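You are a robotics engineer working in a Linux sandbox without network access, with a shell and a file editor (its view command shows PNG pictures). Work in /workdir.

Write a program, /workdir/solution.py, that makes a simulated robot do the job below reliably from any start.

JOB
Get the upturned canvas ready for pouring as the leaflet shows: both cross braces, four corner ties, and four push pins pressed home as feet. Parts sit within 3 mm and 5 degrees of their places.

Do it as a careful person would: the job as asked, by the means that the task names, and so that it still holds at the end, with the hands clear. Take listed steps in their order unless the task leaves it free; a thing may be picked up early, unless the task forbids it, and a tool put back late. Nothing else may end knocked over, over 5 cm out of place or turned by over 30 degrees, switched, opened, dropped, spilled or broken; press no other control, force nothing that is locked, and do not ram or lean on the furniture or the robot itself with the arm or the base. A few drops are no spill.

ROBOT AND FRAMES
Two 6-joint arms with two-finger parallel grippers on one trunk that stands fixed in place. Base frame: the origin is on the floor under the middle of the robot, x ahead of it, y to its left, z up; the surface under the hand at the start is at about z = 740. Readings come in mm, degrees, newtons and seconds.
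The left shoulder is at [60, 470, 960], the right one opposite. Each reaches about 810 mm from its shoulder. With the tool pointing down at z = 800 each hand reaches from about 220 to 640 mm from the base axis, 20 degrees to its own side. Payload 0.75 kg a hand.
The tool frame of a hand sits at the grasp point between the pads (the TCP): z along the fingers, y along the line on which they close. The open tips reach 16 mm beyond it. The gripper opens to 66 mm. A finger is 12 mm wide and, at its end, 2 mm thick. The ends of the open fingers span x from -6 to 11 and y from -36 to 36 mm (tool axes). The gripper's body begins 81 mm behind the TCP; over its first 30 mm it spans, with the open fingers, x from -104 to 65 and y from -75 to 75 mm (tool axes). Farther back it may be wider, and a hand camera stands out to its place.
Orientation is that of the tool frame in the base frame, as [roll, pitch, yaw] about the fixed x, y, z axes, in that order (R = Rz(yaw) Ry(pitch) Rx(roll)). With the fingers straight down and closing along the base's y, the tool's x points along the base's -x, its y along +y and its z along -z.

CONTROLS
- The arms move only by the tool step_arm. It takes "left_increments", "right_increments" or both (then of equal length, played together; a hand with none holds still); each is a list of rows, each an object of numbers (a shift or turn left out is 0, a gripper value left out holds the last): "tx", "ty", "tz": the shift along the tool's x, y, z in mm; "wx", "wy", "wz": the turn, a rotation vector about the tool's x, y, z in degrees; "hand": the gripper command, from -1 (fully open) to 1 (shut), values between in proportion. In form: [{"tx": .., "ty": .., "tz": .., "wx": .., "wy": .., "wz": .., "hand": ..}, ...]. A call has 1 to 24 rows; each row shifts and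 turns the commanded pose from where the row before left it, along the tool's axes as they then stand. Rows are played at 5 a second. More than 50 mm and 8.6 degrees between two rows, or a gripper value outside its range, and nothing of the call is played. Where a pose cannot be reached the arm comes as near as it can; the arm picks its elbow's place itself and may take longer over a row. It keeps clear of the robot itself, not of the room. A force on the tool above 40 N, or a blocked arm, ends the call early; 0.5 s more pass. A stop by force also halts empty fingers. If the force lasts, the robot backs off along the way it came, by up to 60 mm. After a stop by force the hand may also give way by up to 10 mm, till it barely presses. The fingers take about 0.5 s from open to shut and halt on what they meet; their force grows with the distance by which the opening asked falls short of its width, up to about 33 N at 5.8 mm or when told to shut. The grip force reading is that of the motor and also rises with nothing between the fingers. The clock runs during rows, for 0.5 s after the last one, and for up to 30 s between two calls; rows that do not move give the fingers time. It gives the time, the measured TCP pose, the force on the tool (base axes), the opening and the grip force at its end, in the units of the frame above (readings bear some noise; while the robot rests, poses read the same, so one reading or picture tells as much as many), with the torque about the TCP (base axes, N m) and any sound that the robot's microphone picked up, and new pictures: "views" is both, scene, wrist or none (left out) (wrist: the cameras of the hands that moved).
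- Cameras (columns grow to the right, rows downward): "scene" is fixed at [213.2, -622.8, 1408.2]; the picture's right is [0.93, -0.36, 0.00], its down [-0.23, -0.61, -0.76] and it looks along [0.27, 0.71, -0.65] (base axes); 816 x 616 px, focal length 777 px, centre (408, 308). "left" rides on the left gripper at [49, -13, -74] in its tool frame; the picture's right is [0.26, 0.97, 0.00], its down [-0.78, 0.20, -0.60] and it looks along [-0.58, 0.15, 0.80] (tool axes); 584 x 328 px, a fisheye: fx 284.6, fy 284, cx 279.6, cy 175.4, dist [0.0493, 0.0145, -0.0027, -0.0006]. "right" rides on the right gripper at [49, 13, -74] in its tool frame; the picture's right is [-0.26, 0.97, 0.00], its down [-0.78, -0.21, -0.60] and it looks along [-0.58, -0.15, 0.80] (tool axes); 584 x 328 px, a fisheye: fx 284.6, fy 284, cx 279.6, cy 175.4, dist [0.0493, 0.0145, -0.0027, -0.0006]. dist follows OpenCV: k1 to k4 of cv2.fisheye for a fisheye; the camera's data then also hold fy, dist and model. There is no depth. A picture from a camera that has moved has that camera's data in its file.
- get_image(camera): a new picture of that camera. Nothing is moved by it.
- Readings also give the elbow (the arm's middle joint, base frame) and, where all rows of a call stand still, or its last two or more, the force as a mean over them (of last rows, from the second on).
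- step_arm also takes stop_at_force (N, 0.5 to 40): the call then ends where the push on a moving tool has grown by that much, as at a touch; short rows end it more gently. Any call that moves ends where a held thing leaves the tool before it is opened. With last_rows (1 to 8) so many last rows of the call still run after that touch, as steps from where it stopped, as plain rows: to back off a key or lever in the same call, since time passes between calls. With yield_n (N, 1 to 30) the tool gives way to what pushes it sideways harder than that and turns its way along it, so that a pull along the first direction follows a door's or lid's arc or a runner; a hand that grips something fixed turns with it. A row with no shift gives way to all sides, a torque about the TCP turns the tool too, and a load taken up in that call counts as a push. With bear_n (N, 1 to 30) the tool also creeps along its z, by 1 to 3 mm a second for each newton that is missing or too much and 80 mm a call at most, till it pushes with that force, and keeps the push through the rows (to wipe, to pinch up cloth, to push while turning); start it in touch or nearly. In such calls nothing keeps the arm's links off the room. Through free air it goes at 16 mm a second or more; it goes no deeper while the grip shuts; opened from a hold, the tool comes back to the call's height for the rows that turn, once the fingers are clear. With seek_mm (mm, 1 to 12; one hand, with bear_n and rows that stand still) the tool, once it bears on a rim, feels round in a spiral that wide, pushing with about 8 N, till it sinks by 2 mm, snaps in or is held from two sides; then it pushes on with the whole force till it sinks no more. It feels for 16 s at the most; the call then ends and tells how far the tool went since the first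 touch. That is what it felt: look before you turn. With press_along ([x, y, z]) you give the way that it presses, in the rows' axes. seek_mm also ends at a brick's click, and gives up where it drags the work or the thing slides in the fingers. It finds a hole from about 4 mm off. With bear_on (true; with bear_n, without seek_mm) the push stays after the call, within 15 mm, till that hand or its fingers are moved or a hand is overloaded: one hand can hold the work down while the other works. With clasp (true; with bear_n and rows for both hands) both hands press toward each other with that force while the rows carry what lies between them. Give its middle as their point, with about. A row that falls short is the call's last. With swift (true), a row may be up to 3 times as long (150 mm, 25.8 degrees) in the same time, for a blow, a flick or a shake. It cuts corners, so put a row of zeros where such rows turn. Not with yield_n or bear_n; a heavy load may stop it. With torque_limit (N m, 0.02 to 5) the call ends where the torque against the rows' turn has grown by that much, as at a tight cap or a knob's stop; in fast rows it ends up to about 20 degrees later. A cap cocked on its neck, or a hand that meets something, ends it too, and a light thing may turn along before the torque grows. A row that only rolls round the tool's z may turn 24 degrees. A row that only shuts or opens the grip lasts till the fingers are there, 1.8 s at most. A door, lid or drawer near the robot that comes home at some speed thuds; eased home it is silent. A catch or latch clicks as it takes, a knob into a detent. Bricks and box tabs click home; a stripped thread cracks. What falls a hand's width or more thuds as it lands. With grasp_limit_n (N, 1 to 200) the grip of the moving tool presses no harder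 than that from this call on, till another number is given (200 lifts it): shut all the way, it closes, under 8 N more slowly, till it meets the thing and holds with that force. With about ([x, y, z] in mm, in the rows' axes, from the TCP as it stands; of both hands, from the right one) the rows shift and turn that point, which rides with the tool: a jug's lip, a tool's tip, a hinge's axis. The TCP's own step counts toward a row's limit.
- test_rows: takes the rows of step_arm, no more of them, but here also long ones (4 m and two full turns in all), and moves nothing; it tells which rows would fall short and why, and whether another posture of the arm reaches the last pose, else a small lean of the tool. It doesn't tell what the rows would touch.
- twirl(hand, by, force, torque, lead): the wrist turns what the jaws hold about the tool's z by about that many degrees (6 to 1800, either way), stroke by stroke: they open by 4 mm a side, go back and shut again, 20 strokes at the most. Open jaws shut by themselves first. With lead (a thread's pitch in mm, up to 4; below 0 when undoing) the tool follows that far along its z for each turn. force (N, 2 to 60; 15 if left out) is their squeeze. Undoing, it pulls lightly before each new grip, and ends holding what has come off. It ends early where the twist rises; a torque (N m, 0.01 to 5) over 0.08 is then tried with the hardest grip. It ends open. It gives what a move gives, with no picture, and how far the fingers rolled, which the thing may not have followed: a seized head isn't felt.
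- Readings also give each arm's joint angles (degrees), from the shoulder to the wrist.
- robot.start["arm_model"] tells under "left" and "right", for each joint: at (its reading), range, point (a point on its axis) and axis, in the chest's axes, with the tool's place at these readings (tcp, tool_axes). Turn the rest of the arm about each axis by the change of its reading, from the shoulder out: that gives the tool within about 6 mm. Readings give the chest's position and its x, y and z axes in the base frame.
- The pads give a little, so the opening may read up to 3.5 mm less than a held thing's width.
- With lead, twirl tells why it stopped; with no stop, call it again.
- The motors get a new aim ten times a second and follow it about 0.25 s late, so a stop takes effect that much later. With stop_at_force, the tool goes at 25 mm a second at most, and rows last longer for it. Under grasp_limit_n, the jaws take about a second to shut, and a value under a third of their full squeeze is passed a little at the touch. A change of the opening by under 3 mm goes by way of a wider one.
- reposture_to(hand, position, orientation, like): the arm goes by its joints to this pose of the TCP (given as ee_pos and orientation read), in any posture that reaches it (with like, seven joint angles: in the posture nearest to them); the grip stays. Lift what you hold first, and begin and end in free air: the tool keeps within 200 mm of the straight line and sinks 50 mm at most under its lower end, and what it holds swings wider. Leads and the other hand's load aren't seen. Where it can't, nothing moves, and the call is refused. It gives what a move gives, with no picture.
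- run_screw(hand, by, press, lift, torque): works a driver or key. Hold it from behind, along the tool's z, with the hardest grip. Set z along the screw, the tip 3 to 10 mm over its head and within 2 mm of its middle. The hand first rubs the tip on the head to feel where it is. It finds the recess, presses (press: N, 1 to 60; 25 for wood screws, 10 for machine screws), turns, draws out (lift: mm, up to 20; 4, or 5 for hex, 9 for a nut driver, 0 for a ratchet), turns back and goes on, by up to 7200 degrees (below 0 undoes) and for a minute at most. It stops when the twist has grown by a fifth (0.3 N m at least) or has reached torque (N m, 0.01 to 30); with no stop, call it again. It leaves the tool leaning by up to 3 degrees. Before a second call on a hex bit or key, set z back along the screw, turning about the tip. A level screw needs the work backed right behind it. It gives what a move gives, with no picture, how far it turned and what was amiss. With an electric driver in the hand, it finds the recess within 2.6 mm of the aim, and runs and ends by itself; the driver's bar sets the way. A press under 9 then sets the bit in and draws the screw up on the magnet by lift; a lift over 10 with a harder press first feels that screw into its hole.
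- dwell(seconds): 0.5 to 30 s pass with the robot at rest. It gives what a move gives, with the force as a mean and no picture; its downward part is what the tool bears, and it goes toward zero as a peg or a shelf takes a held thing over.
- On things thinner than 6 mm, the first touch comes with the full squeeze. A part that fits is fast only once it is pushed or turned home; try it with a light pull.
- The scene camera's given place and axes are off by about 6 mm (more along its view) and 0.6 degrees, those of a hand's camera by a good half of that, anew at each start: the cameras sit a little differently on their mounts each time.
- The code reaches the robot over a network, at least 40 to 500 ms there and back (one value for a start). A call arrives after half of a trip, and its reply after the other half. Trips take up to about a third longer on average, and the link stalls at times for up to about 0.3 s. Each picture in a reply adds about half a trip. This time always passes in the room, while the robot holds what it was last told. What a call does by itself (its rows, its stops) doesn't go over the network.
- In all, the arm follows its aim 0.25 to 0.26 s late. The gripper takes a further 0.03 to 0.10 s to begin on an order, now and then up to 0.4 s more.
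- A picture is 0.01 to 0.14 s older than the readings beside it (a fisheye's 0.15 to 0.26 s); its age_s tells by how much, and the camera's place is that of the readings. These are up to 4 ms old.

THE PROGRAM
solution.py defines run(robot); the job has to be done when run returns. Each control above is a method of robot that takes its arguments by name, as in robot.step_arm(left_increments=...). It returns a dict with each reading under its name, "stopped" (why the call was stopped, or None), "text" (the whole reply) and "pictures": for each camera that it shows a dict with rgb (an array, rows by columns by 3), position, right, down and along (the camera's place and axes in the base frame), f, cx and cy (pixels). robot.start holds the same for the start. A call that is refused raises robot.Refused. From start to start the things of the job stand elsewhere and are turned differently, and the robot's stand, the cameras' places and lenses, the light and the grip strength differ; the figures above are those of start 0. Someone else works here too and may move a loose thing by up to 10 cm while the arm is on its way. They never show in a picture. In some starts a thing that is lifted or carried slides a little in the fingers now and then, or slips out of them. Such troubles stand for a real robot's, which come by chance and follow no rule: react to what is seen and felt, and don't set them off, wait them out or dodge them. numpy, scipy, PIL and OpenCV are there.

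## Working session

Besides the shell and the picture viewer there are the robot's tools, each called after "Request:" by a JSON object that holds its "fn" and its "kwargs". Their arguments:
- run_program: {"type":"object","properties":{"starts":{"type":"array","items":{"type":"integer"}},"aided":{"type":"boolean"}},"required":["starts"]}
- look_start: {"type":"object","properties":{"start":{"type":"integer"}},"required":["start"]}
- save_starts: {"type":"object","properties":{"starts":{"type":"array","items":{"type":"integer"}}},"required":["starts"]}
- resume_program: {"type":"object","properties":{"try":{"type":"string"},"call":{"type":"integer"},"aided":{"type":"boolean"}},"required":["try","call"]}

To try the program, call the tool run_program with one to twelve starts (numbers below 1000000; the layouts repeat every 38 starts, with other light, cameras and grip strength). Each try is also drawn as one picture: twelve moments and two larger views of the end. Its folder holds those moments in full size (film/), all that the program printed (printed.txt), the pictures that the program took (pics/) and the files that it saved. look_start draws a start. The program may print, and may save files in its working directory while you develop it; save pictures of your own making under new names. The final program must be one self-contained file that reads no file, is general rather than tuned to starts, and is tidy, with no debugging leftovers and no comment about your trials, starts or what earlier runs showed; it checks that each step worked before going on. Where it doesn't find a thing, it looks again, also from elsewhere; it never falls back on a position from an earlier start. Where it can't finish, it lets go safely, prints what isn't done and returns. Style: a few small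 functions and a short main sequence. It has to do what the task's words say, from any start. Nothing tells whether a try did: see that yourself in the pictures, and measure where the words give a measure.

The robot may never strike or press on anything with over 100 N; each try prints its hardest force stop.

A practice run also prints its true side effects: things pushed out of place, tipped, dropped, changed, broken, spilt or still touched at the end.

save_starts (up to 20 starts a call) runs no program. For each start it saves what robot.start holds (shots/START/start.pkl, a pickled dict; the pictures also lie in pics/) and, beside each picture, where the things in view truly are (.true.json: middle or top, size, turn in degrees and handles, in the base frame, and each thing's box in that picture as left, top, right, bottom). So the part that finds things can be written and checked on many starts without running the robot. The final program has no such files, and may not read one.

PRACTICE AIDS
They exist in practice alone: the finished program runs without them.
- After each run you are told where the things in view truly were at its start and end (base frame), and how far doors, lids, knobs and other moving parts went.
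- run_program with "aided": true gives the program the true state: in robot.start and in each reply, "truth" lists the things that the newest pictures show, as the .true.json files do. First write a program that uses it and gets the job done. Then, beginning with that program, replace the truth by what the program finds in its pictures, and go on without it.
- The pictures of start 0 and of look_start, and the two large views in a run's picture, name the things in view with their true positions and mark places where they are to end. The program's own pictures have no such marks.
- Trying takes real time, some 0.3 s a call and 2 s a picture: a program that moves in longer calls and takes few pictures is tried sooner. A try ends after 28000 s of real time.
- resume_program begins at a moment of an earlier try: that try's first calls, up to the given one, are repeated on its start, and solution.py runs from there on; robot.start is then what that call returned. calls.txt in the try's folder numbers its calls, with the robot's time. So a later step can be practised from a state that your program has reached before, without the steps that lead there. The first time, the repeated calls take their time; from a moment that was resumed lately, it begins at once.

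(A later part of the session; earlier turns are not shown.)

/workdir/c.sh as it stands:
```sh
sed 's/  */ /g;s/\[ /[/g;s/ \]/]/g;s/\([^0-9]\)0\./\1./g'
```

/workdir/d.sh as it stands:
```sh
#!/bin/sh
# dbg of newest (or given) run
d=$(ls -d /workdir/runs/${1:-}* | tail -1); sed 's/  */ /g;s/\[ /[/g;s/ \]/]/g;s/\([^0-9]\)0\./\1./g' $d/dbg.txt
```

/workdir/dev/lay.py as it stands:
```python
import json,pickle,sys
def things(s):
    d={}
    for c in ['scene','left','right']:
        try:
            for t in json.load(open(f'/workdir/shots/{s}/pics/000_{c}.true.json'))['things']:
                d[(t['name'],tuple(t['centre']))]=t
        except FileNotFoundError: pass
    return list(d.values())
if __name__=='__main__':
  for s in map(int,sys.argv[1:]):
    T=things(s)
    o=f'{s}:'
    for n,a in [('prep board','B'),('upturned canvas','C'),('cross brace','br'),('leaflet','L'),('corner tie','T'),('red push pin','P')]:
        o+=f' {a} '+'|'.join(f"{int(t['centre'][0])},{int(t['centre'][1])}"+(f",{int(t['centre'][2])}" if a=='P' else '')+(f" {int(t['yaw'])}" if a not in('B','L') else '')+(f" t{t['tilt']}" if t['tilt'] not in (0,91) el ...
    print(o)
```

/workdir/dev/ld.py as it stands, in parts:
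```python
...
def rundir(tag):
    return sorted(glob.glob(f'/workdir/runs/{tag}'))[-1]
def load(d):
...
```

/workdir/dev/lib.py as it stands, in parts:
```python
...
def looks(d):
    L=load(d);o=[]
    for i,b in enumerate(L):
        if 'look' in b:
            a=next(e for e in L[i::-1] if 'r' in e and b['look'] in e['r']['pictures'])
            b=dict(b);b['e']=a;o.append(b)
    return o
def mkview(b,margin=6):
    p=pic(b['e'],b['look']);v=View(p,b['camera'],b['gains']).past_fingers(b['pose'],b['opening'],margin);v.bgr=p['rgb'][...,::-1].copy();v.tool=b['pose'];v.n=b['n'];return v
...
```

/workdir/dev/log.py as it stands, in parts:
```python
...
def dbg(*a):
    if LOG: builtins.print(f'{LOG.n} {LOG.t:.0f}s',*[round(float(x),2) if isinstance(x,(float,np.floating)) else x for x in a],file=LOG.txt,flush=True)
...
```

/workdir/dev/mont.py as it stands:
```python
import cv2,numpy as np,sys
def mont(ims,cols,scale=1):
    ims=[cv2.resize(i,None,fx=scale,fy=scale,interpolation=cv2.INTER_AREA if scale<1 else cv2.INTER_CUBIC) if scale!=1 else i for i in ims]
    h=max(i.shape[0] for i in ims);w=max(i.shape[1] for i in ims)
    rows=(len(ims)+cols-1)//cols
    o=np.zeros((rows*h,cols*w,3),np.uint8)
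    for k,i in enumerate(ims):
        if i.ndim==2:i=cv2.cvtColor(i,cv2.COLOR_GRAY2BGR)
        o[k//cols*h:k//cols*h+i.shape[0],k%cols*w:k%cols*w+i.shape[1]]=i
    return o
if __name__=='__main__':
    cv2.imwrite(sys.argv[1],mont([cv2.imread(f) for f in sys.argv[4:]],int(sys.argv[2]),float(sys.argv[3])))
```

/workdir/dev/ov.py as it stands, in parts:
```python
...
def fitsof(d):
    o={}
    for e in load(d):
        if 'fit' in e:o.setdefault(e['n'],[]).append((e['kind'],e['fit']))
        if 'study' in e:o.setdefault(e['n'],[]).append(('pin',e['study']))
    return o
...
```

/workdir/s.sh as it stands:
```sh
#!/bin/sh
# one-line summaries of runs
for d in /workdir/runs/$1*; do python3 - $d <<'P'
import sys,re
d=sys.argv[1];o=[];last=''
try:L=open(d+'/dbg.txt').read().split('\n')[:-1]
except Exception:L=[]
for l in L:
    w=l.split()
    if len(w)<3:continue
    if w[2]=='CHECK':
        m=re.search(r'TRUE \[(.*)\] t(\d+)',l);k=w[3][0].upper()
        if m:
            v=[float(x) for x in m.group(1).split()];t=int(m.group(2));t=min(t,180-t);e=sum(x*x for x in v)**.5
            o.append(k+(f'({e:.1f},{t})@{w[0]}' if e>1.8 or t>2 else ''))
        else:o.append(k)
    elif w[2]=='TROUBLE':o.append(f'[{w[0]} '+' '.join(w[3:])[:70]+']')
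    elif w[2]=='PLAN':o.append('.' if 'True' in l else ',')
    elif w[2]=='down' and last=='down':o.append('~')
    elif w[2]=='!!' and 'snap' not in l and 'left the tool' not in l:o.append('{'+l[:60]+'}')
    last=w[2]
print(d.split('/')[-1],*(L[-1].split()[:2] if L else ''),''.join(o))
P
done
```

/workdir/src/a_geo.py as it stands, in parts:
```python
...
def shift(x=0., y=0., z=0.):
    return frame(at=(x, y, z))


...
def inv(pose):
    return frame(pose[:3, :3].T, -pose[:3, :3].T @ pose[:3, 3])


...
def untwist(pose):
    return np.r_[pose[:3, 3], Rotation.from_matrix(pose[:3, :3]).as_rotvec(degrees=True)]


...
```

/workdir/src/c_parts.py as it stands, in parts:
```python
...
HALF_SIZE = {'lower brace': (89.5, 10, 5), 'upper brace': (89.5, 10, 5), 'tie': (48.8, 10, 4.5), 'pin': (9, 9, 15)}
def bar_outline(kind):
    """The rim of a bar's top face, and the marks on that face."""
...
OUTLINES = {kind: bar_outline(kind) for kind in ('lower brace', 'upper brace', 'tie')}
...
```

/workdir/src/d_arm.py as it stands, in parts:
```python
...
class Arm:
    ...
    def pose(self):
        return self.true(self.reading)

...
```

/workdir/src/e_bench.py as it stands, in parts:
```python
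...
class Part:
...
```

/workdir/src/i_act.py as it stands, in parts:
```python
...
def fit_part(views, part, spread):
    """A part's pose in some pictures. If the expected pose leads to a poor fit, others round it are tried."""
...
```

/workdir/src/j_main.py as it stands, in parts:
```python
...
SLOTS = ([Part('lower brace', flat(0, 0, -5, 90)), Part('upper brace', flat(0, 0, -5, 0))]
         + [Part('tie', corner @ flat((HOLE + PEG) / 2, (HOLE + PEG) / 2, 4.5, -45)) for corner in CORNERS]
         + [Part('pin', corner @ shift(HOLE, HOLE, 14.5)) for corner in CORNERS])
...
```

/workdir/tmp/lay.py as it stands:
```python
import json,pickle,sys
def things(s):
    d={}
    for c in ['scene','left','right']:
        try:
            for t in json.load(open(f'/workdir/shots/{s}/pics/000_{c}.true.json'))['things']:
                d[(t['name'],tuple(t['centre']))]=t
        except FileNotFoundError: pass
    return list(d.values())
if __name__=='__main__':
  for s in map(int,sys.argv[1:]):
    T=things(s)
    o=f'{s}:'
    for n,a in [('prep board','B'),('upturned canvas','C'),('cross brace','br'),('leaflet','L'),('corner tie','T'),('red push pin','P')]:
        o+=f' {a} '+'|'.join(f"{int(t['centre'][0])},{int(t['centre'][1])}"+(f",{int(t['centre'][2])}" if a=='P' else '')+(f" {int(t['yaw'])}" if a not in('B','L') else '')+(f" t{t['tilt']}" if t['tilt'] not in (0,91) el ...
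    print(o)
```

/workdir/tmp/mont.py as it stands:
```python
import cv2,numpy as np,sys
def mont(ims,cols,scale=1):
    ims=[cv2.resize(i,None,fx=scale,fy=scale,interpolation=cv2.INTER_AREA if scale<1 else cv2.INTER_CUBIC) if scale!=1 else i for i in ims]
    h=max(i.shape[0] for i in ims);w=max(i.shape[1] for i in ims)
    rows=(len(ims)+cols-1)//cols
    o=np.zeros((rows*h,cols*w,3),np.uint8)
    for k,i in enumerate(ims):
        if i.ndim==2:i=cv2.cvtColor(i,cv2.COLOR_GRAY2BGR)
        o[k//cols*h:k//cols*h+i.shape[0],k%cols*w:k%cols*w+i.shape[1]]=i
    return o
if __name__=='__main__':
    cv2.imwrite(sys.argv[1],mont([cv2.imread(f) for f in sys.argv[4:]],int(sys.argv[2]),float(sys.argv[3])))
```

```bash
cd /workdir && cat src/i_*.py; cat dev/lib.py dev/ov.py dev/ed.py
```

```text
# ---------------------------------------------------------------- looking closely

def upright_spread(pose, level, height, yaw, tilt):
    """A spread given in the base's axes, along and about the axes of a pose."""
    up = abs(pose[2, :3]) ** 2
    return np.r_[level + (height - level) * up, tilt + (yaw - tilt) * up]


def fit_part(views, part, spread):
    """A part's pose in some pictures. If the expected pose leads to a poor fit, others round it are tried."""
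    fit = fit_pin if part.kind == 'pin' else functools.partial(fit_bar, part.kind)
    fits = [fit(views, part.pose, spread, reaches) for reaches in ((5, 3, 2, 2), (14, 10, 7, 5, 3, 2, 2))]
    if max(fit.share for fit in fits) < (.7 if part.kind == 'pin' else .85):
        fits += [fit(views, part.pose @ twist(way * jump), np.multiply(spread, 2), (20, 14, 10, 7, 5, 3, 2, 2))
                 for jump in np.diag([8, 6, 6, 1, 8, 6]) for way in (-1, 1)]
    return max(fits, key=lambda fit: fit.matched * fit.share)


def convincing(fit):
    return fit.matched > 25 and fit.share > .5


def viewpoints(bench, point, count, distance, lean):
    """An arm and its poses that show a point from well apart, looking down at about this lean."""
    choices = []
    for arm in bench.arms:
        poses = [aimed(bench, arm, point, *attitude, distance)
                 for attitude in itertools.product((0, 20, 40), (-20, 20), range(-150, 151, 50))]
        sights = np.array([(pose @ arm.mount)[:3, 3] - point for pose in poses])
        costs = np.array([strain(arm, pose) + abs(angle(sight, UP) - lean) / 12 + (norm(sight) - distance) / 20
                          + angle(-sight, (pose @ arm.mount)[:3, :3] @ CLEAR_SIGHT) / 6 for pose, sight in zip(poses, sights)])
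        chosen, total = [], 2. * arm.parked
        for _ in range(count):
            best = np.argmin(costs)
            chosen, total = chosen + [poses[best]], total + costs[best]
            costs = costs + 6 * np.exp(-norm(unit(sights) - unit(sights[best])) / .5)
        choices.append((total, arm, chosen))
    total, arm, poses = min(choices, key=lambda choice: choice[0])
    dbg('viewpoints', arm.name, total)
    if total == np.inf:
        raise Trouble('a part lies out of reach')
    return arm, poses


def study_pin(bench, part):
    """Look at a pin from several sides, till it is clear how it lies and where its needle is."""
    centre, views = part.pose[:3, 3], []
    arm, poses = viewpoints(bench, centre, 5, 125, 25)
    for pose in poses:
        arm.grip = -1.
        travel(bench, arm, pose, rest=1)
        views.append(past_canvas(bench, arm.look(), centre))
        if len(views) > 1:
            fit, certainty = solve_pin(views, centre)
            note(study=fit.pose, views=len(views), certainty=certainty)  # DBG
            if fit.share < .3:
                raise Trouble('a pin is no longer where it was seen')
            if certainty > .22 and fit.share > .7:
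                break
    part.pose, part.studied = unrolled(fit.pose), True


def sight(bench, arm, part):
    """Refine the pose of a loose part from where the hand is. Gives how far it was off."""
    view = past_canvas(bench, arm.look(), part.pose[:3, 3])
    spread = upright_spread(part.pose, 4, 1, 12, 3) if part.kind == 'pin' else upright_spread(part.pose, 4, 1.5, 5, 4)
    fit = fit_part([view], part, spread)
    dbg('sight', part.kind, fit.matched, fit.share, untwist(inv(part.pose) @ fit.pose))
    note(fit=fit.pose, kind=part.kind)  # DBG
    if not convincing(fit):
        raise Trouble(f'the {part.kind} is no longer where it was seen')
    moved = norm(box_corners(*part.box()) - box_corners(fit.pose, HALF_SIZE[part.kind])).max()
    part.pose = fit.pose
    return moved


def sight_held(move):
    """See anew how the part sits in the fingers."""
    arm, part, photo = move.arm, move.part, move.arm.photo()
    view, part.pose = photo.past_fingers(arm.pose, arm.opening), arm.pose @ move.held
    fit = fit_part([photo], part, (3, 2, 3, 1, 8, 1)) if part.kind == 'pin' else fit_part([view], part, (2, .7, 2, 1, 3, 1))
    dbg('held', arm.opening, fit.matched, fit.share, untwist(inv(part.pose) @ fit.pose))
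    note(fit=fit.pose, kind=part.kind)  # DBG
    if arm.opening < 7 or not convincing(fit):
        raise Trouble(f'the {part.kind} has slipped')
    part.pose, move.held, move.view = fit.pose, inv(arm.pose) @ fit.pose, view


def sight_canvas(bench, view, parts, doubt=1.):
    """Refine the pose of the canvas, if enough of it is in view."""
    level = flat(*bench.canvas[:2, 3], FRAME_TOP, yaw_of(bench.canvas)) if doubt >= 1 else bench.canvas
    fit = fit_canvas(past_parts(view, parts + bench.fitted_parts()), level, doubt * np.array([3, 3, 1, .15, .15, 2]))
    dbg('canvas', fit.matched, fit.share, untwist(inv(bench.canvas) @ fit.pose))
    note(fit=fit.pose, kind='canvas')  # DBG
    if convincing(fit):
        bench.canvas = fit.pose
    elif fit.seen > 50 or doubt >= 1:
        raise Trouble('the canvas is no longer where it was seen')


def inspect(bench, slots):
    """Look at filled slots from two sides. Gives how far each part is off its place, in mm and degrees."""
    centre, views, errors = np.mean([slot.pose[:3, 3] for slot in slots], 0), [], []
    arm, poses = viewpoints(bench, apply(bench.canvas, centre), 2, 120 + .7 * HALF_SIZE[slots[0].kind][0], 25)
    for pose in poses:
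        arm.grip = -1.
        travel(bench, arm, pose, rest=1)
        views.append(arm.look())
        sight_canvas(bench, views[-1], [])
        views[-1].camera = inv(bench.canvas) @ views[-1].camera
    for slot in slots:
        covers = [other for other in bench.fitted if other is not slot and other.pose[2, 3] > 0]
        fit = fit_part([past_parts(view, covers) for view in views] if slot.kind != 'pin' else views, slot, (3, 3, 3, 4, 4, 3))
        off = untwist(inv(slot.pose) @ fit.pose)
        note(fit=bench.canvas @ fit.pose, kind=slot.kind)  # DBG
        dbg('CHECK', slot.kind, fit.matched, fit.share, off, near_truth(bench, Part(slot.kind, bench.canvas @ slot.pose)))
        errors.append((norm(off[:3]), norm(off[3:])) if convincing(fit) else (np.inf, np.inf))
    return errors


def locate_canvas(bench):
    """Look for the canvas from high up, from one side after another."""
    for attitude, arm in itertools.product(CALIBRATION_VIEWS, sorted(bench.arms, key=lambda arm: arm.parked)):
        pose = aimed(bench, arm, bench.canvas[:3, 3], *attitude[:3], 250)
        if strain(arm, pose) < np.inf:
            travel(bench, arm, pose, rest=1)
            fit = search_canvas(arm.look(), bench.canvas, bench.fitted)
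            if fit:
                bench.canvas = flat(*fit.pose[:2, 3], FRAME_TOP, yaw_of(fit.pose))
                return
    raise Trouble('the canvas cannot be found')


# ---------------------------------------------------------------- handling parts

ENTRY = {'lower brace': 10., 'upper brace': 10., 'tie': 8., 'pin': 9.}  # how far above its place a part first touches


def reach_for(bench, move):
    """Bring the open fingers round a part. Gives False if it lies so that the move must be planned anew."""
    arm, part = move.arm, move.part
    part.pose, grip = move.take.part, inv(move.take.part) @ move.take.tool
    arm.grip = -.5
    travel(bench, arm, shift(z=35) @ move.take.tool, rest=1)
    if sight(bench, arm, part) > 6:
        return False
    arm.grip = 1 - 2 * move.take.opening / WIDE
    above = shift(z=max(box_corners(*part.box())[:, 2].max() - (part.pose @ grip @ inv(TIP))[2, 3] + 3, 14))
    arm.move(above @ part.pose @ grip, 8)
    arm.settle(above @ part.pose @ grip, level=1.8, height=3, turn=1.5, tries=8)
    if sight(bench, arm, part) > 4:
        return False
    arm.glide(part.pose @ grip, level=1.2, pace=5, tries=10)
    miss = arm.miss(part.pose @ grip, FINGERTIP)
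    dbg('at', miss, arm.force)
    if norm(miss[:3]) > 4:
        raise Trouble(f'the fingers did not get round the {part.kind}')
    return True


def pick(bench, move):
    """Shut the fingers, which centres the part between them and turns it parallel to them, and lift it."""
    arm, held = move.arm, inv(move.arm.pose) @ move.part.pose
    y, z = np.array([0, np.sign(held[1, 1]), 0]), unit(held[:3, 2] * [1, 0, 1])
    move.held = frame(np.c_[np.cross(y, z), y, z], held[:3, 3] * [1, 0, 1])
    arm.fingers(0)
    if not 8 < arm.opening < 22:
        let_go(arm, move.take.opening + 4)
        raise Trouble(f'the fingers missed the {move.part.kind}')
    bench.redraw(but=move.part)
    arm.move(shift(z=30) @ arm.pose, 8, rest=1)
    sight_held(move)


def carry(bench, move, goal):
    load = box_skin(move.held, np.add(HALF_SIZE[move.part.kind], 4), 10)
    travel(bench, move.arm, goal @ inv(move.held), load, rest=1)


def let_go(arm, opening):
    arm.play([arm.q], touching=True)
    arm.fingers(opening)
    arm.move(shift(z=30) @ arm.pose, 6, rest=1)


def lay_down(bench, move, put):
    arm = move.arm
    carry(bench, move, shift(z=20) @ put.part)
    with contextlib.suppress(Trouble):
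        sight_held(move)
    goal = frame(put.tool[:3, :3], put.part[:3, 3]) @ shift(*-move.held[:3, 3])
    arm.settle(shift(z=14) @ goal, level=2.5, height=6, turn=1.5, tries=6)
    arm.glide(goal, move.held[:3, 3], level=2.5, pace=5, tries=10)
    move.part.pose = frame(put.part[:3, :3], [*(arm.pose @ move.held)[:2, 3], put.part[2, 3]])
    let_go(arm, min(put.opening, 28))


def outlook(bench, view, camera, point):
    """How much of the frame round a point would be in view from another camera pose, on its worse side."""
    view, marks = copy.copy(view), apply(bench.canvas, CANVAS_MARKS[:, :3])
    view.camera = camera
    weights = view.sees(marks) * unit(camera[:3, 3] - marks)[:, 2] ** 2 / (1 + (norm(marks - point) / 120) ** 2)
    return (weights @ CANVAS_MARKS[:, 3:5] ** 2).min()


def stand_off(bench, move, place):
    """Carry the part to where the camera shows its slot, turned as suits the way it is held. Gives that turned slot."""
    arm, grip = move.arm, Grip(inv(move.held), 0)
    put = move.put = holds(bench, move.part.kind, bench.canvas @ place, [(arm, grip)]).get((arm, grip))
    if put is None:
        raise Trouble(f'the {move.part.kind} sits badly in the fingers')
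    view = past_parts(move.view, [move.part])

    def cost(offset):
        sees = outlook(bench, view, offset @ put.tool @ arm.mount, put.part[:3, 3])
        return strain(arm, offset @ put.tool) + norm(offset[:2, 3]) / 20 + 150 / (sees + 5)

    offset = min((shift(x, y, 46) for x, y, _ in lattice((90, 90), 30).reshape(-1, 3)), key=cost)
    dbg('stand', offset[:2, 3], outlook(bench, view, offset @ put.tool @ arm.mount, put.part[:3, 3]), outlook(bench, view, shift(z=46) @ put.tool @ arm.mount, put.part[:3, 3]))
    carry(bench, move, offset @ put.part)
    place = inv(bench.canvas) @ put.part
    sight_held(move)
    sight_canvas(bench, move.view, [move.part])
    return place


def line_up(bench, move, place):
    """Bring the held part to just above its slot, as the camera sees both. Gives False if it shifts in the fingers."""
    arm, part, held = move.arm, move.part, move.held
    for k in range(5):
        above = bench.canvas @ shift(z=ENTRY[part.kind] + 5) @ place @ inv(move.held)
        point = apply(move.held, NEEDLE_TIP * (part.kind == 'pin'))
        miss, lean = arm.miss(above, point), angle(above[2, :3], arm.pose[2, :3])
        dbg('lined', miss, untwist(above @ inv(arm.pose))[3:5])
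        if k and norm(miss[:2]) < 2 and abs(miss[2]) < 4 and abs(miss[3]) < 1 and lean < 1.5:
            arm.glide(above, point, level=.9, tries=4)
            return True
        if k == 0:
            arm.follow([arm.joints(shift(z=z) @ above) for z in (max(-miss[2], 14), 14)], 15)
        if k == 0 or norm(miss[:2]) > 3 or miss[2] > 4 or lean > 1.2:
            arm.settle(shift(z=11) @ above, point, level=1.5, height=5, turn=.7, yaw=.6, tries=12)
        arm.glide(above, point, level=1.3, pace=4, tries=9)
        sight_held(move)
        sight_canvas(bench, move.view, [part], .3)
        if part.kind == 'pin':
            if norm(apply(move.held, PIN_HEAD) - apply(held, PIN_HEAD)) > 1.2:
                return False
            move.held = held
    return False


def seat_bar(arm, held, goal):
    """Lower a bar, rubbing it round where it is held up, and press it down."""
    point, home = held[:3, 3], goal @ inv(held)
    for radius in (1.5, 2.5, 3.5, 4, 0):
        arm.glide(shift(z=-1.5) @ home, point, level=9, gain=.5, tries=12)
        dbg('down', untwist(inv(goal) @ arm.pose @ held), arm.force)
        if arm.miss(home, point)[2] > -3 or not radius:
            break
        arm.shake(point, radius)
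    arm.press(FINGERTIP, np.clip(10 - arm.force[2], 0, 7))


def press_pin(arm, held, goal):
    """Set a pin's needle down and press it in, ever harder and straight down, till it snaps home."""
    point, home, arm.snapped = apply(held, NEEDLE_TIP), goal @ inv(held), False
    arm.glide(shift(z=ENTRY['pin'] - 1) @ home, point, level=9, pace=1.2, gain=.5, tries=5)
    for _ in range(16):
        dbg('press', arm.miss(home, point), untwist(home @ inv(arm.pose))[3:5], arm.force)
        if arm.snapped or arm.force[2] > 30:
            break
        arm.press(point, 2, [*.8 * arm.miss(home, point)[:2], -.8, 0])
    arm.press(point, 2)
    dbg('press', arm.miss(home, point), untwist(home @ inv(arm.pose))[3:5], arm.force)


def install(bench, move, slot):
    arm, part = move.arm, move.part
    for _ in range(3):
        place = stand_off(bench, move, slot.pose)
        if line_up(bench, move, place):
            break
    else:
        raise Trouble(f'the {part.kind} could not be lined up')
    ckpt(f'lined{len(bench.fitted)}', bench, held=move.held, goal=bench.canvas @ place, arm=move.arm.name)  # DBG
    (press_pin if slot.kind == 'pin' else seat_bar)(arm, move.held, bench.canvas @ place)
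    let_go(arm, move.put.opening)
    bench.loose.remove(part)
    bench.fitted.append(slot)
    bench.redraw()


import glob
exec(''.join(open(f).read() for f in sorted(glob.glob('/workdir/src/[a-z]_*.py')))+open('/workdir/dev/log.py').read())
from ld import *
from mont import mont
def looks(d):
    L=load(d);o=[]
    for i,b in enumerate(L):
        if 'look' in b:
            a=next(e for e in L[i::-1] if 'r' in e and b['look'] in e['r']['pictures'])
            b=dict(b);b['e']=a;o.append(b)
    return o
def mkview(b,margin=6):
    p=pic(b['e'],b['look']);v=View(p,b['camera'],b['gains']).past_fingers(b['pose'],b['opening'],margin);v.bgr=p['rgb'][...,::-1].copy();v.tool=b['pose'];v.n=b['n'];return v
def crop(v,P,r,k,im=None):
    u=v.project(np.array(P,float));im=v.bgr if im is None else im
    return cv2.resize(cv2.getRectSubPix(im,(2*r,2*r),(float(u[0]),float(u[1]))),None,fx=k,fy=k,interpolation=cv2.INTER_CUBIC)
def drawpin(v,pose,im,col=(0,255,0),k=1,o=(0,0)):
    ax=unit(np.cross(pose[:3,2],pose[:3,3]-v.camera[:3,3]))
    for s in (-1,1):
        P=pose[:3,3]+PIN_PROFILE[:,:1]*pose[:3,2]+s*PIN_PROFILE[:,1:]*ax
        cv2.polylines(im,[(((v.project(P)-o+.5)*k-.5)*16).astype('i4')],False,col,1,cv2.LINE_AA,4)
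    cv2.circle(im,tuple((((v.project(apply(pose,NEEDLE_TIP))-o+.5)*k-.5)).astype(int).tolist()),2,col,-1)
def pincrop(v,poses,P,mm=36,size=200):
    r=int(mm*285/norm(v.camera[:3,3]-P));k=size/(2*r);im=crop(v,P,r,k);o=v.project(np.array(P,float))-r+.5
    for p in poses:drawpin(v,p,im,k=k,o=o)
    return im
from lib import *
import sys
def fitsof(d):
    o={}
    for e in load(d):
        if 'fit' in e:o.setdefault(e['n'],[]).append((e['kind'],e['fit']))
        if 'study' in e:o.setdefault(e['n'],[]).append(('pin',e['study']))
    return o
def draw(v,F,k=2):
    im=cv2.resize(v.bgr,None,fx=k,fy=k,interpolation=cv2.INTER_CUBIC)
    for kind,P in F:
        if kind=='pin':drawpin(v,P,im,k=k);continue
        E=canvas_edges(v,P) if kind=='canvas' else bar_edges(kind,v,P)
        _,_,off,seen=find_edges(v,P,E,2)
        for u,o,s in zip(v.project(apply(P,E[:,:3])),off,seen):
            if s:cv2.circle(im,tuple((((u+.5)*k-.5)*16).astype(int).tolist()),14,((0,255,0) if kind!='canvas' else (255,120,0)) if abs(o)<1.2 else (255,0,255),-1,cv2.LINE_AA,4)
    return im
if __name__=='__main__':
    d=rundir(sys.argv[1]);F=fitsof(d);B=looks(d);ims=[]
    box=[int(x) for x in sys.argv[4].split(',')] if len(sys.argv)>4 else [100,0,470,280];k=float(sys.argv[5]) if len(sys.argv)>5 else 2
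    for n in map(int,sys.argv[2].split(',')):
        b=min(B,key=lambda b:abs(b['n']-abs(n)));im=draw(mkview(b),F.get(b['n'],[]) if n>0 else [],k)[int(box[1]*k):int(box[3]*k),int(box[0]*k):int(box[2]*k)].copy();cv2.putText(im,str(b['n']),(5,20),0,.6,(0,255,255),2);ims.append(im)
    cv2.imwrite('/workdir/tmp/a.jpg',mont(ims,int(sys.argv[3]) if len(sys.argv)>3 else 2))
def sub(f,a,b):
    import glob
    f=glob.glob('/workdir/src/'+f+'_*')[0] if len(f)==1 else f
    s=open(f).read();assert s.count(a)==1,(f,a,s.count(a));open(f,'w').write(s.replace(a,b))
def redef(f,name,new):
    import glob,re
    f=glob.glob('/workdir/src/'+f+'_*')[0];s=open(f).read()
    m=list(re.finditer(r'^( *)def '+name+r'\(',s,re.M));assert len(m)==1,(name,len(m));m=m[0]
    L=s[m.start():].split('\n');n=1
    while n<len(L) and (not L[n].strip() or L[n].startswith(m.group(1)+' ')):n+=1
    while not L[n-1].strip():n-=1
    if not new.strip():
        while n<len(L)-1 and not L[n].strip():n+=1
    open(f,'w').write(s[:m.start()]+(new.strip('\n')+'\n' if new.strip() else '')+'\n'.join(L[n:]))
```

```bash
cd /workdir && ./s.sh 023; for s in 2 3 4 6 7 8; do echo == $s; ./d.sh 023_start$s | grep CHECK | head -8; done; cat dev/ld.py; nproc
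```

```text
023_start2 482 970s .L[102 the lower brace is not in its place]..L...~~~~U[253 the upper brace is not in its place][278 no upper brace can be reached].[316 the fingers did not get round the upper brace]..U[383 the upper brace is not in its place][407 no upper brace can be reached]..U[482 the upper brace is not in its place]
023_start3 405 842s ...L[100 the lower brace is not in its place].L.~~~~U[238 the upper brace is not in its place][263 no upper brace can be reached]..U[331 no tie can be reached][355 no tie can be reached][380 no tie can be reached][405 no tie can be reached]
023_start4 510 914s .L[102 the lower brace is not in its place].L[169 the lower brace is not in its place].L[234 the lower brace is not in its place]...L[305 the lower brace is not in its place].L[375 the lower brace is not in its place].L[440 the lower brace is not in its place]...L[510 the lower brace is not in its place]
023_start6 524 1114s .L[100 the lower brace is not in its place]..L[174 the lower brace is not in its place].L(7.2,3)@237[237 the lower brace is not in its place]..L[302 the lower brace is not in its place]..L[370 the lower brace is not in its place].L[438 the lower brace is not in its place].~~~~L[524 the lower brace is not in its place]
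023_start7 463 939s .L.U[137 the upper brace is not in its place][162 no upper brace can be reached].U[232 the upper brace is not in its place].U[303 the upper brace is not in its place][327 no upper brace can be reached].U[394 the upper brace is not in its place].U[463 the upper brace is not in its place]
023_start8 512 924s .L.U[143 the upper brace is not in its place].U[211 the upper brace is not in its place].U[280 the upper brace is not in its place].U[347 the upper brace is not in its place].U[415 the upper brace is not in its place][439 no upper brace can be reached].~U[512 the upper brace is not in its place]
== 2
102 222s CHECK lower brace 302 .89 [-.86 -.91 -1.47 -6.09 -.11 -.] TRUE [. . 1.] t0
174 354s CHECK lower brace 332 .88 [.01 -.1 -.49 1.11 .33 .] TRUE [. -. 1.] t0
253 489s CHECK upper brace 348 .84 [-1.35 -.36 5.52 7.48 3.23 -.09] TRUE [. -1. 1.] t0
383 769s CHECK upper brace 343 .86 [-1.42 -.52 -.25 -4.01 .1 -.11] TRUE [. . 1.] t0
482 970s CHECK upper brace 347 .87 [-1.27 -.39 -.22 -4.06 -.04 .] TRUE [. -1. 1.] t180
== 3
100 222s CHECK lower brace 305 .89 [-.64 -.6 -1.44 -5.52 -.22 .16] TRUE [-. . 1.] t0
170 350s CHECK lower brace 353 .94 [.89 -.06 -.97 2.86 .27 .08] TRUE [. 1. 1.] t0
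238 467s CHECK upper brace 293 .73 [1.01 .4 .27 8.75 .16 -.21] TRUE [-1. 1. 1.] t0
331 661s CHECK upper brace 342 .85 [-.93 .03 -.36 -3.36 .08 -.16] TRUE [. . 1.] t0
== 4
102 213s CHECK lower brace 284 .86 [-.24 -.99 -1.61 -6.55 -.11 .05] TRUE [1. . 1.] t0
169 327s CHECK lower brace 290 .87 [-1.01 -.77 -1.54 -5.12 -.18 .06] TRUE [1. . 1.] t0
234 440s CHECK lower brace 299 .9 [-.81 -.7 -1.35 -4.28 -.08 -.] TRUE [. -. 1.] t0
305 561s CHECK lower brace 296 .88 [-.02 -.52 -1.61 -5.62 -.09 .15] TRUE [. . 1.] t0
375 678s CHECK lower brace 310 .91 [-.87 -.8 -1.49 -5.55 -.32 .03] TRUE [1. -1. 1.] t0
440 795s CHECK lower brace 289 .89 [-.17 -.53 -1.37 -4.53 -.17 .05] TRUE [. 1. 1.] t0
510 914s CHECK lower brace 297 .89 [-.86 -.81 -1.53 -4.66 -.18 .07] TRUE [-. . 1.] t0
== 6
100 247s CHECK lower brace 283 .87 [-.7 -.51 -1.22 -4.54 -.06 .09] TRUE [. . 1.] t0
174 395s CHECK lower brace 306 .89 [.55 -.26 -1.28 -6.83 . -.22] TRUE [. -. 1.] t0
237 524s CHECK lower brace 296 .89 [3.58 -.03 3.64 -6.63 -3.23 -.3] TRUE [. 4. 6.] t3
302 658s CHECK lower brace 311 .9 [.21 -.34 -1.23 -6.84 .04 -.06] TRUE [. -. 1.] t0
370 796s CHECK lower brace 299 .88 [.37 -.45 -1.28 -6.51 .24 -.13] TRUE [-. . 1.] t0
438 933s CHECK lower brace 307 .89 [-.23 -.17 -1.36 -6.72 .18 -.13] TRUE [. -. 1.] t0
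524 1114s CHECK lower brace 168 .54 [-2.6 1.3 12.71 12.38 -.5 .26] TRUE [1. -1. 1.] t0
== 7
96 224s CHECK lower brace 310 .88 [-1.15 -.47 -1.21 -3.86 -.2 .13] TRUE [. . 1.] t0
137 286s CHECK upper brace 267 .62 [.41 -.11 -.37 9.38 .12 -.01] TRUE [. . 1.] t0
232 483s CHECK upper brace 270 .63 [1.08 .43 -.44 6.89 .03 .01] TRUE [-1. . 1.] t0
303 616s CHECK upper brace 284 .67 [.81 .03 -.46 6.46 .11 .18] TRUE [. . 1.] t0
394 808s CHECK upper brace 277 .64 [.84 .2 -.45 6.62 .1 .12] TRUE [. . 1.] t0
463 939s CHECK upper brace 283 .67 [.85 .42 -.48 7.01 .05 .03] TRUE [-. -. 1.] t0
== 8
102 214s CHECK lower brace 326 .93 [-.62 .39 -.13 1.61 .04 -.04] TRUE [-1. 1. 1.] t0
143 267s CHECK upper brace 309 .74 [1.14 -.43 -.2 8.45 .06 -.03] TRUE [. . 1.] t0
211 386s CHECK upper brace 265 .63 [.83 -.13 -.28 8.04 .12 .03] TRUE [. -. 1.] t0
280 500s CHECK upper brace 272 .64 [.98 .46 -.44 7.63 .25 .06] TRUE [. . 1.] t0
347 619s CHECK upper brace 270 .64 [1.12 .32 -.33 8.61 .21 .05] TRUE [-. . 1.] t0
415 740s CHECK upper brace 258 .62 [1.18 .57 -.57 8.27 .21 .01] TRUE [. . 1.] t0
512 924s CHECK upper brace 266 .64 [1.19 .61 -.39 8.77 .2 .01] TRUE [. . 1.] t0
import pickle,cv2,glob,os
def rundir(tag):
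    return sorted(glob.glob(f'/workdir/runs/{tag}'))[-1]
def load(d):
    out=[]
    with open(d+'/log.pkl','rb') as f:
        while True:
            try: out.append(pickle.load(f))
            except (EOFError,pickle.UnpicklingError): break
    for c in ['left','right','scene']:
        fs=sorted(glob.glob(f'{d}/pics/*_{c}.png'),key=lambda f:int(os.path.basename(f).split('_')[0]))
        es=[e for e in out if 'r' in e and c in e['r']['pictures']]
        if len(fs)!=len(es): print('pic mismatch',c,len(fs),len(es))
        for e,f in zip(es,fs): e['r']['pictures'][c]['file']=f
    return out
def pic(e,c):
    p=dict(e['r']['pictures'][c]);p['rgb']=cv2.imread(p['file'])[...,::-1].copy();return p
2
```

```bash
cd /workdir/dev && python3 ov.py 023_start8 -100,-102,-141,-143 2 60,0,520,280 1.8
```

```text
(no output)
```

View /workdir/tmp/a.jpg

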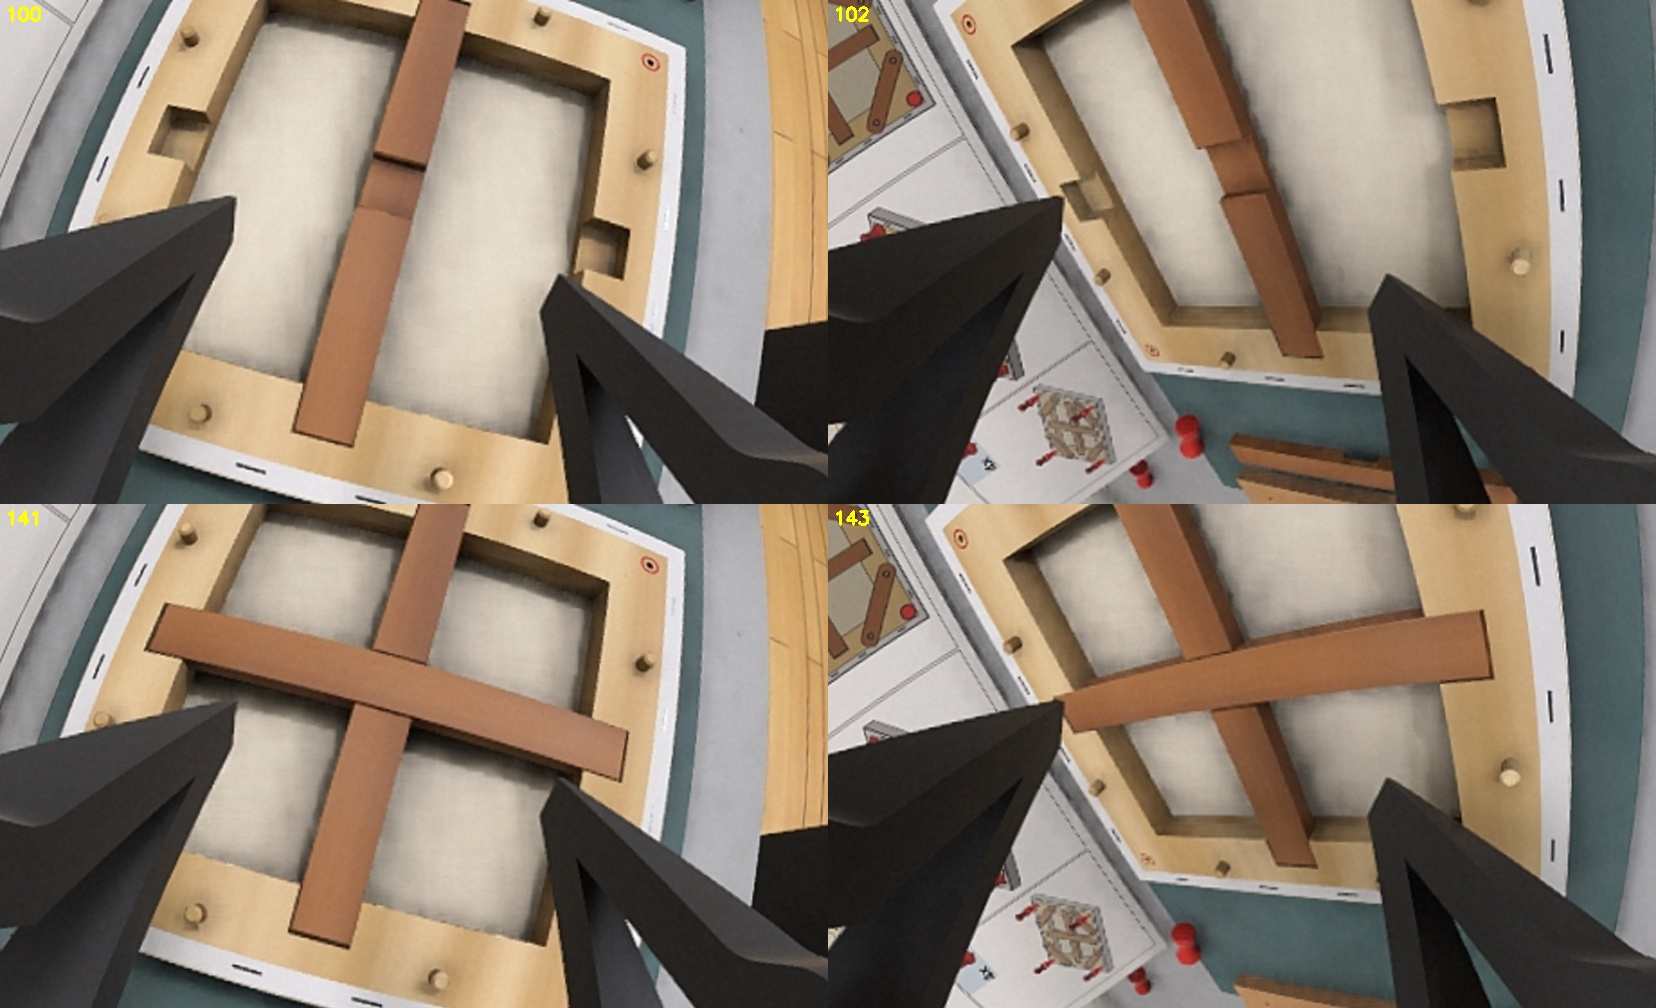

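```bash
cd /workdir/dev && cat > t7.py <<'E'
from lib import *
from ov import fitsof
import sys
def checks(run):
    d=rundir(run);F=fitsof(d);B=looks(d)
    for l in open(d+'/dbg.txt'):
        w=l.split()
        if len(w)>3 and w[2]=='CHECK':
            n=int(w[0]);i=[k for k,b in enumerate(B) if b['n']==n][0];V=[]
            for b in B[i-1:i+1]:
                v=mkview(b);C=[P for k,P in F[b['n']] if k=='canvas'][0];v.camera=inv(C)@v.camera;V.append(v)
            yield n,' '.join(w[3:5]) if 'brace' in l else w[3],V,l
if __name__=='__main__':
    L=load(rundir('023_start8'))
    for t in [e for e in L if 'r' in e and e['r'].get('truth')][0]['r']['truth']:print(t['name'],t.get('size'),t['centre'])
    import pickle
    D=[(r,)+c for r in ('023_start%d'%s for s in (2,3,4,6,7,8)) for c in list(checks(r))[:4]]
    for hz,hy in ((5,10),(4.5,10),(4,10),(4.5,9.75)):
        for k in ('lower brace','upper brace'):
            HALF_SIZE[k]=(89.5,hy,hz);OUTLINES[k]=bar_outline(k)
        R=[]
        for r,n,kind,V,l in D:
            slot=Part(kind,SLOTS[kind=='upper brace'].pose@shift(z=5-hz))
            f=fit_part(V,slot,(3,3,3,4,4,3));R.append([f.share,*untwist(inv(slot.pose)@f.pose)])
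        R=np.array(R);print(hz,hy,np.median(R,0),np.median(abs(R),0))
E
python3 t7.py
```

```text
upturned canvas [220.0, 220.0, 26.0] [435.0, 2.0, 759.0]
cross brace [179.0, 20.0, 10.0] [435.0, 148.0, 751.0]
cross brace [179.0, 20.0, 10.0] [435.0, 196.0, 751.0]
corner tie [98.0, 20.0, 9.0] [357.0, -196.0, 750.0]
corner tie [98.0, 20.0, 9.0] [403.0, -178.0, 750.0]
corner tie [98.0, 20.0, 9.0] [509.0, -187.0, 750.0]
corner tie [98.0, 20.0, 9.0] [303.0, -213.0, 750.0]
red push pin [18.0, 18.0, 38.0] [559.0, 192.0, 755.0]
red push pin [18.0, 18.0, 38.0] [529.0, 297.0, 749.0]
red push pin [18.0, 18.0, 38.0] [313.0, 172.0, 755.0]
red push pin [18.0, 18.0, 38.0] [669.0, 277.0, 749.0]
yellow t-shirt None [412.0, 380.0, 763.0]
prep board [530.0, 270.0, 17.0] [435.0, 2.0, 748.0]
purple t-shirt None [399.0, -397.0, 761.0]
leaflet [420.0, 193.0, 265.0] [693.0, 2.0, 873.0]
5 10 [ 0.87 -0.   -0.3  -0.47 -3.61  0.04  0.  ] [0.87 0.85 0.41 1.09 6.27 0.11 0.07]
4.5 10 [ 0.87 -0.17 -0.22 -0.59 -2.68  0.03  0.01] [0.87 0.85 0.37 1.07 4.66 0.13 0.09]
4 10 [ 0.87  0.03 -0.31 -0.92 -3.68  0.02  0.01] [0.87 0.86 0.31 1.38 4.98 0.09 0.07]
4.5 9.75 [ 0.87 -0.15 -0.31 -0.35 -1.36  0.08  0.  ] [0.87 0.87 0.32 0.9  1.87 0.12 0.09]
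```

```bash
cd /workdir/dev && cat > t7b.py <<'E'
from t7 import *
D=[(r,)+c for r in ('023_start%d'%s for s in (2,3,4,6,7,8)) for c in list(checks(r))[:4]]
for hz,hy,sp in ((5,9.7,4),(5,9.5,4),(5,10,.2),(5,9.7,.2)):
    for k in ('lower brace','upper brace'):
        HALF_SIZE[k]=(89.5,hy,hz);OUTLINES[k]=bar_outline(k)
    R=[]
    for r,n,kind,V,l in D:
        slot=Part(kind,SLOTS[kind=='upper brace'].pose@shift(z=5-hz))
        f=fit_part(V,slot,(3,3,3,sp,4,3));R.append([f.share,*untwist(inv(slot.pose)@f.pose)])
    R=np.array(R);print(hz,hy,sp,np.median(R,0),np.median(abs(R),0))
print(R)
E
python3 t7b.py | ../c.sh
```

```text
5 9.7 4 [.86 -.29 -.37 -.01 -.31 .08 -.01] [.86 1.06 .39 .7 1.67 .11 .09]
5 9.5 4 [.85 -.31 -.35 .24 .31 .14 -.04] [.85 1.04 .36 .64 2.25 .19 .06]
5 10 .2 [.87 -.13 -.45 -.71 -.01 .14 -.] [.87 .74 .45 1.04 .1 .21 .1]
5 9.7 .2 [.85 -.51 -.32 -.02 . .07 -.] [.85 .98 .35 .54 .11 .1 .08]
[[.92 -.99 -.87 -.86 -.11 -.06 .]
 [.86 .07 -.13 -.11 -.04 .61 .18]
 [.82 -1.36 -.38 5.89 1.38 3.1 .07]
 [.84 -1.44 -.52 .15 . .02 -.1]
 [.86 -.86 -.52 -.78 -.11 .03 .08]
 [.85 .94 -.32 .1 -.09 .21 .13]
 [.74 1.11 .3 .54 1.42 .05 -.2]
 [.86 -1.02 .04 .03 .05 .07 -.13]
 [.88 -.33 -1.07 -1.3 -.13 -.22 .15]
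 [.85 -1.14 -.68 -.89 -.91 .08 -.02]
 [.85 -1.09 -.58 -.64 .01 .21 -.1]
 [.86 -.29 -.41 -.94 -1.09 .07 .09]
 [.88 -.74 -.42 -.55 .03 .12 .04]
 [.88 .67 -.27 -.71 -.11 -.09 -.2]
 [.94 4.15 .12 4.53 -.13 -3.31 -.07]
 [.88 .29 -.31 -.63 -.16 -.02 -.03]
 [.91 -1.23 -.44 -.65 .03 .11 .01]
 [.61 .66 -.2 .02 .07 .17 -.01]
 [.62 -1.47 .33 .12 .05 -.06 -.]
 [.66 .8 -.05 .05 -.8 -.01 .15]
 [.92 -.68 .4 .19 .03 .22 -.18]
 [.73 -1.5 -.35 -.06 .07 .04 -.02]
 [.63 .96 -.23 .27 .27 .15 .03]
 [.62 1.13 .34 .19 .26 .18 .06]]
```

```bash
cd /workdir && ./d.sh 023_start3 | awk '$1>=238' | grep -E "bar |lap|TROUBLE|PLAN|board|leaflet" | head -50; python3 tmp/lay.py 3; ./d.sh 023_start7 | awk '$1>=137&&$1<190' | grep -E "bar |lap|TROUBLE|PLAN" | head -24
```

```text
238 467s TROUBLE the upper brace is not in its place
263 518s board .74 [386. -46.] -.5
263 518s leaflet .58 [557.91 -57.5 740.]
263 518s bar upper brace .66 .75 [383.98 -49.83 758.76] [-.01 -.09] 0
263 518s lap [.12 .47 -.06 4.3]
263 518s bar tie .94 .95 [340.27 -267.08 749.37] [. .01] 111
263 518s bar tie .93 .99 [464.87 -246.52 748.33] [-.04 -.02] 87
263 518s bar tie .9 .91 [412.32 -246.51 749.43] [. -.02] 93
263 518s bar tie .89 .78 [281.19 -222.79 749.73] [-. -.] 78
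263 518s TROUBLE no upper brace can be reached
288 584s board .75 [386. -48.] .0
288 584s leaflet .57 [558. -64. 740.]
288 584s bar upper brace .61 .71 [383.39 -49.74 758.95] [-. .07] 0
288 584s bar tie .93 .83 [340.49 -267.34 749.64] [-. .01] 111
288 584s bar tie .93 .97 [464.05 -246.91 749.02] [. -.] 87
288 584s bar tie .9 .94 [280.8 -222.91 749.59] [.02 -.06] 78
288 584s bar tie .88 .86 [411.97 -246.85 749.1] [. .01] 93
288 584s bar upper brace .73 .55 [383.36 -51.15 761.73] [-.04 -.11] 0
288 584s lap [. .01 .01 .]
288 584s PLAN upper brace right True .14 [383.36 -51.15 761.73] [384.75 -49.92 759.] 12.24 8.0
291 607s PLAN upper brace right True .03 [384.22 -50.26 757.74] [384.75 -49.92 759.] 8.68 8.0
331 661s TROUBLE no tie can be reached
355 712s board .77 [386. -46.] .0
355 712s leaflet .52 [567. -64. 740.]
355 712s bar tie .9 .92 [340.3 -267.25 749.15] [. -.02] 111
355 712s bar tie .89 .92 [463.88 -246.87 749.21] [.02 .03] 84
355 712s bar tie .88 .95 [411.35 -246.42 748.67] [-. .02] 90
355 712s bar tie .84 .82 [280.44 -222.99 749.03] [.01 -.01] 81
355 712s TROUBLE no tie can be reached
380 777s board .73 [386. -46.] .0
380 777s leaflet .59 [558. -58. 740.]
380 777s bar tie .94 .97 [340.53 -267.16 749.29] [. .01] 111
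380 777s bar tie .93 .93 [463.53 -246.99 749.22] [-. -.] 87
380 777s bar tie .91 .95 [411.7 -246.75 749.22] [. -.02] 93
380 777s bar tie .89 .85 [281.02 -222.93 749.5] [-. -.07] 78
380 777s TROUBLE no tie can be reached
405 842s board .75 [386. -46.] .0
405 842s leaflet .57 [558. -64. 740.]
405 842s bar tie .93 .84 [340.33 -267.31 749.46] [-. .] 111
405 842s bar tie .93 .77 [464.15 -246.89 748.61] [-.01 -.02] 87
405 842s bar tie .89 .91 [280.37 -223.08 749.71] [.01 -.05] 81
405 842s bar tie .87 .85 [411.73 -246.63 749.] [-.01 .01] 93
405 842s TROUBLE no tie can be reached
3: B 385,-48 C 385,-48 -90 br 385,98 -180|385,146 -180 t180 L 650,-61 T 280,-223 79|340,-267 110|411,-246 -89|463,-246 -94 P 221,-40,749 122|603,259,749 -52|517,-15,758 125 t17|542,197,749 -119
137 286s TROUBLE the upper brace is not in its place
162 338s bar upper brace .7 .72 [439.67 .6 758.96] [-. .04] 0
162 338s lap [.01 .01 2.15 .43]
162 338s bar tie .93 .96 [413.77 -197.79 749.38] [-. .] 90
162 338s bar tie .89 .91 [499.26 -179.4 749.15] [-. .01] 81
162 338s bar tie .86 .93 [361.8 -197.59 749.18] [-. .01] 93
162 338s bar tie .84 .98 [301.67 -182.75 747.79] [-.04 -.32] 93
162 338s TROUBLE no upper brace can be reached
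187 400s bar upper brace .66 .59 [441.56 .36 758.73] [-. .17] 0
187 400s lap [.03 .23 . .01]
187 400s bar tie .95 .97 [414.14 -197.4 749.27] [. -.01] 90
187 400s bar tie .94 .96 [500.18 -178.72 749.6] [.01 -.03] 81
187 400s bar tie .94 .98 [361.84 -197.08 749.4] [.01 -.02] 93
187 400s bar tie .88 .94 [300.65 -182.1 748.73] [-.04 -.05] 96
187 400s PLAN upper brace right True 1.22 [441.56 .36 758.73] [439.58 .53 759.] 12.58 8.0
```

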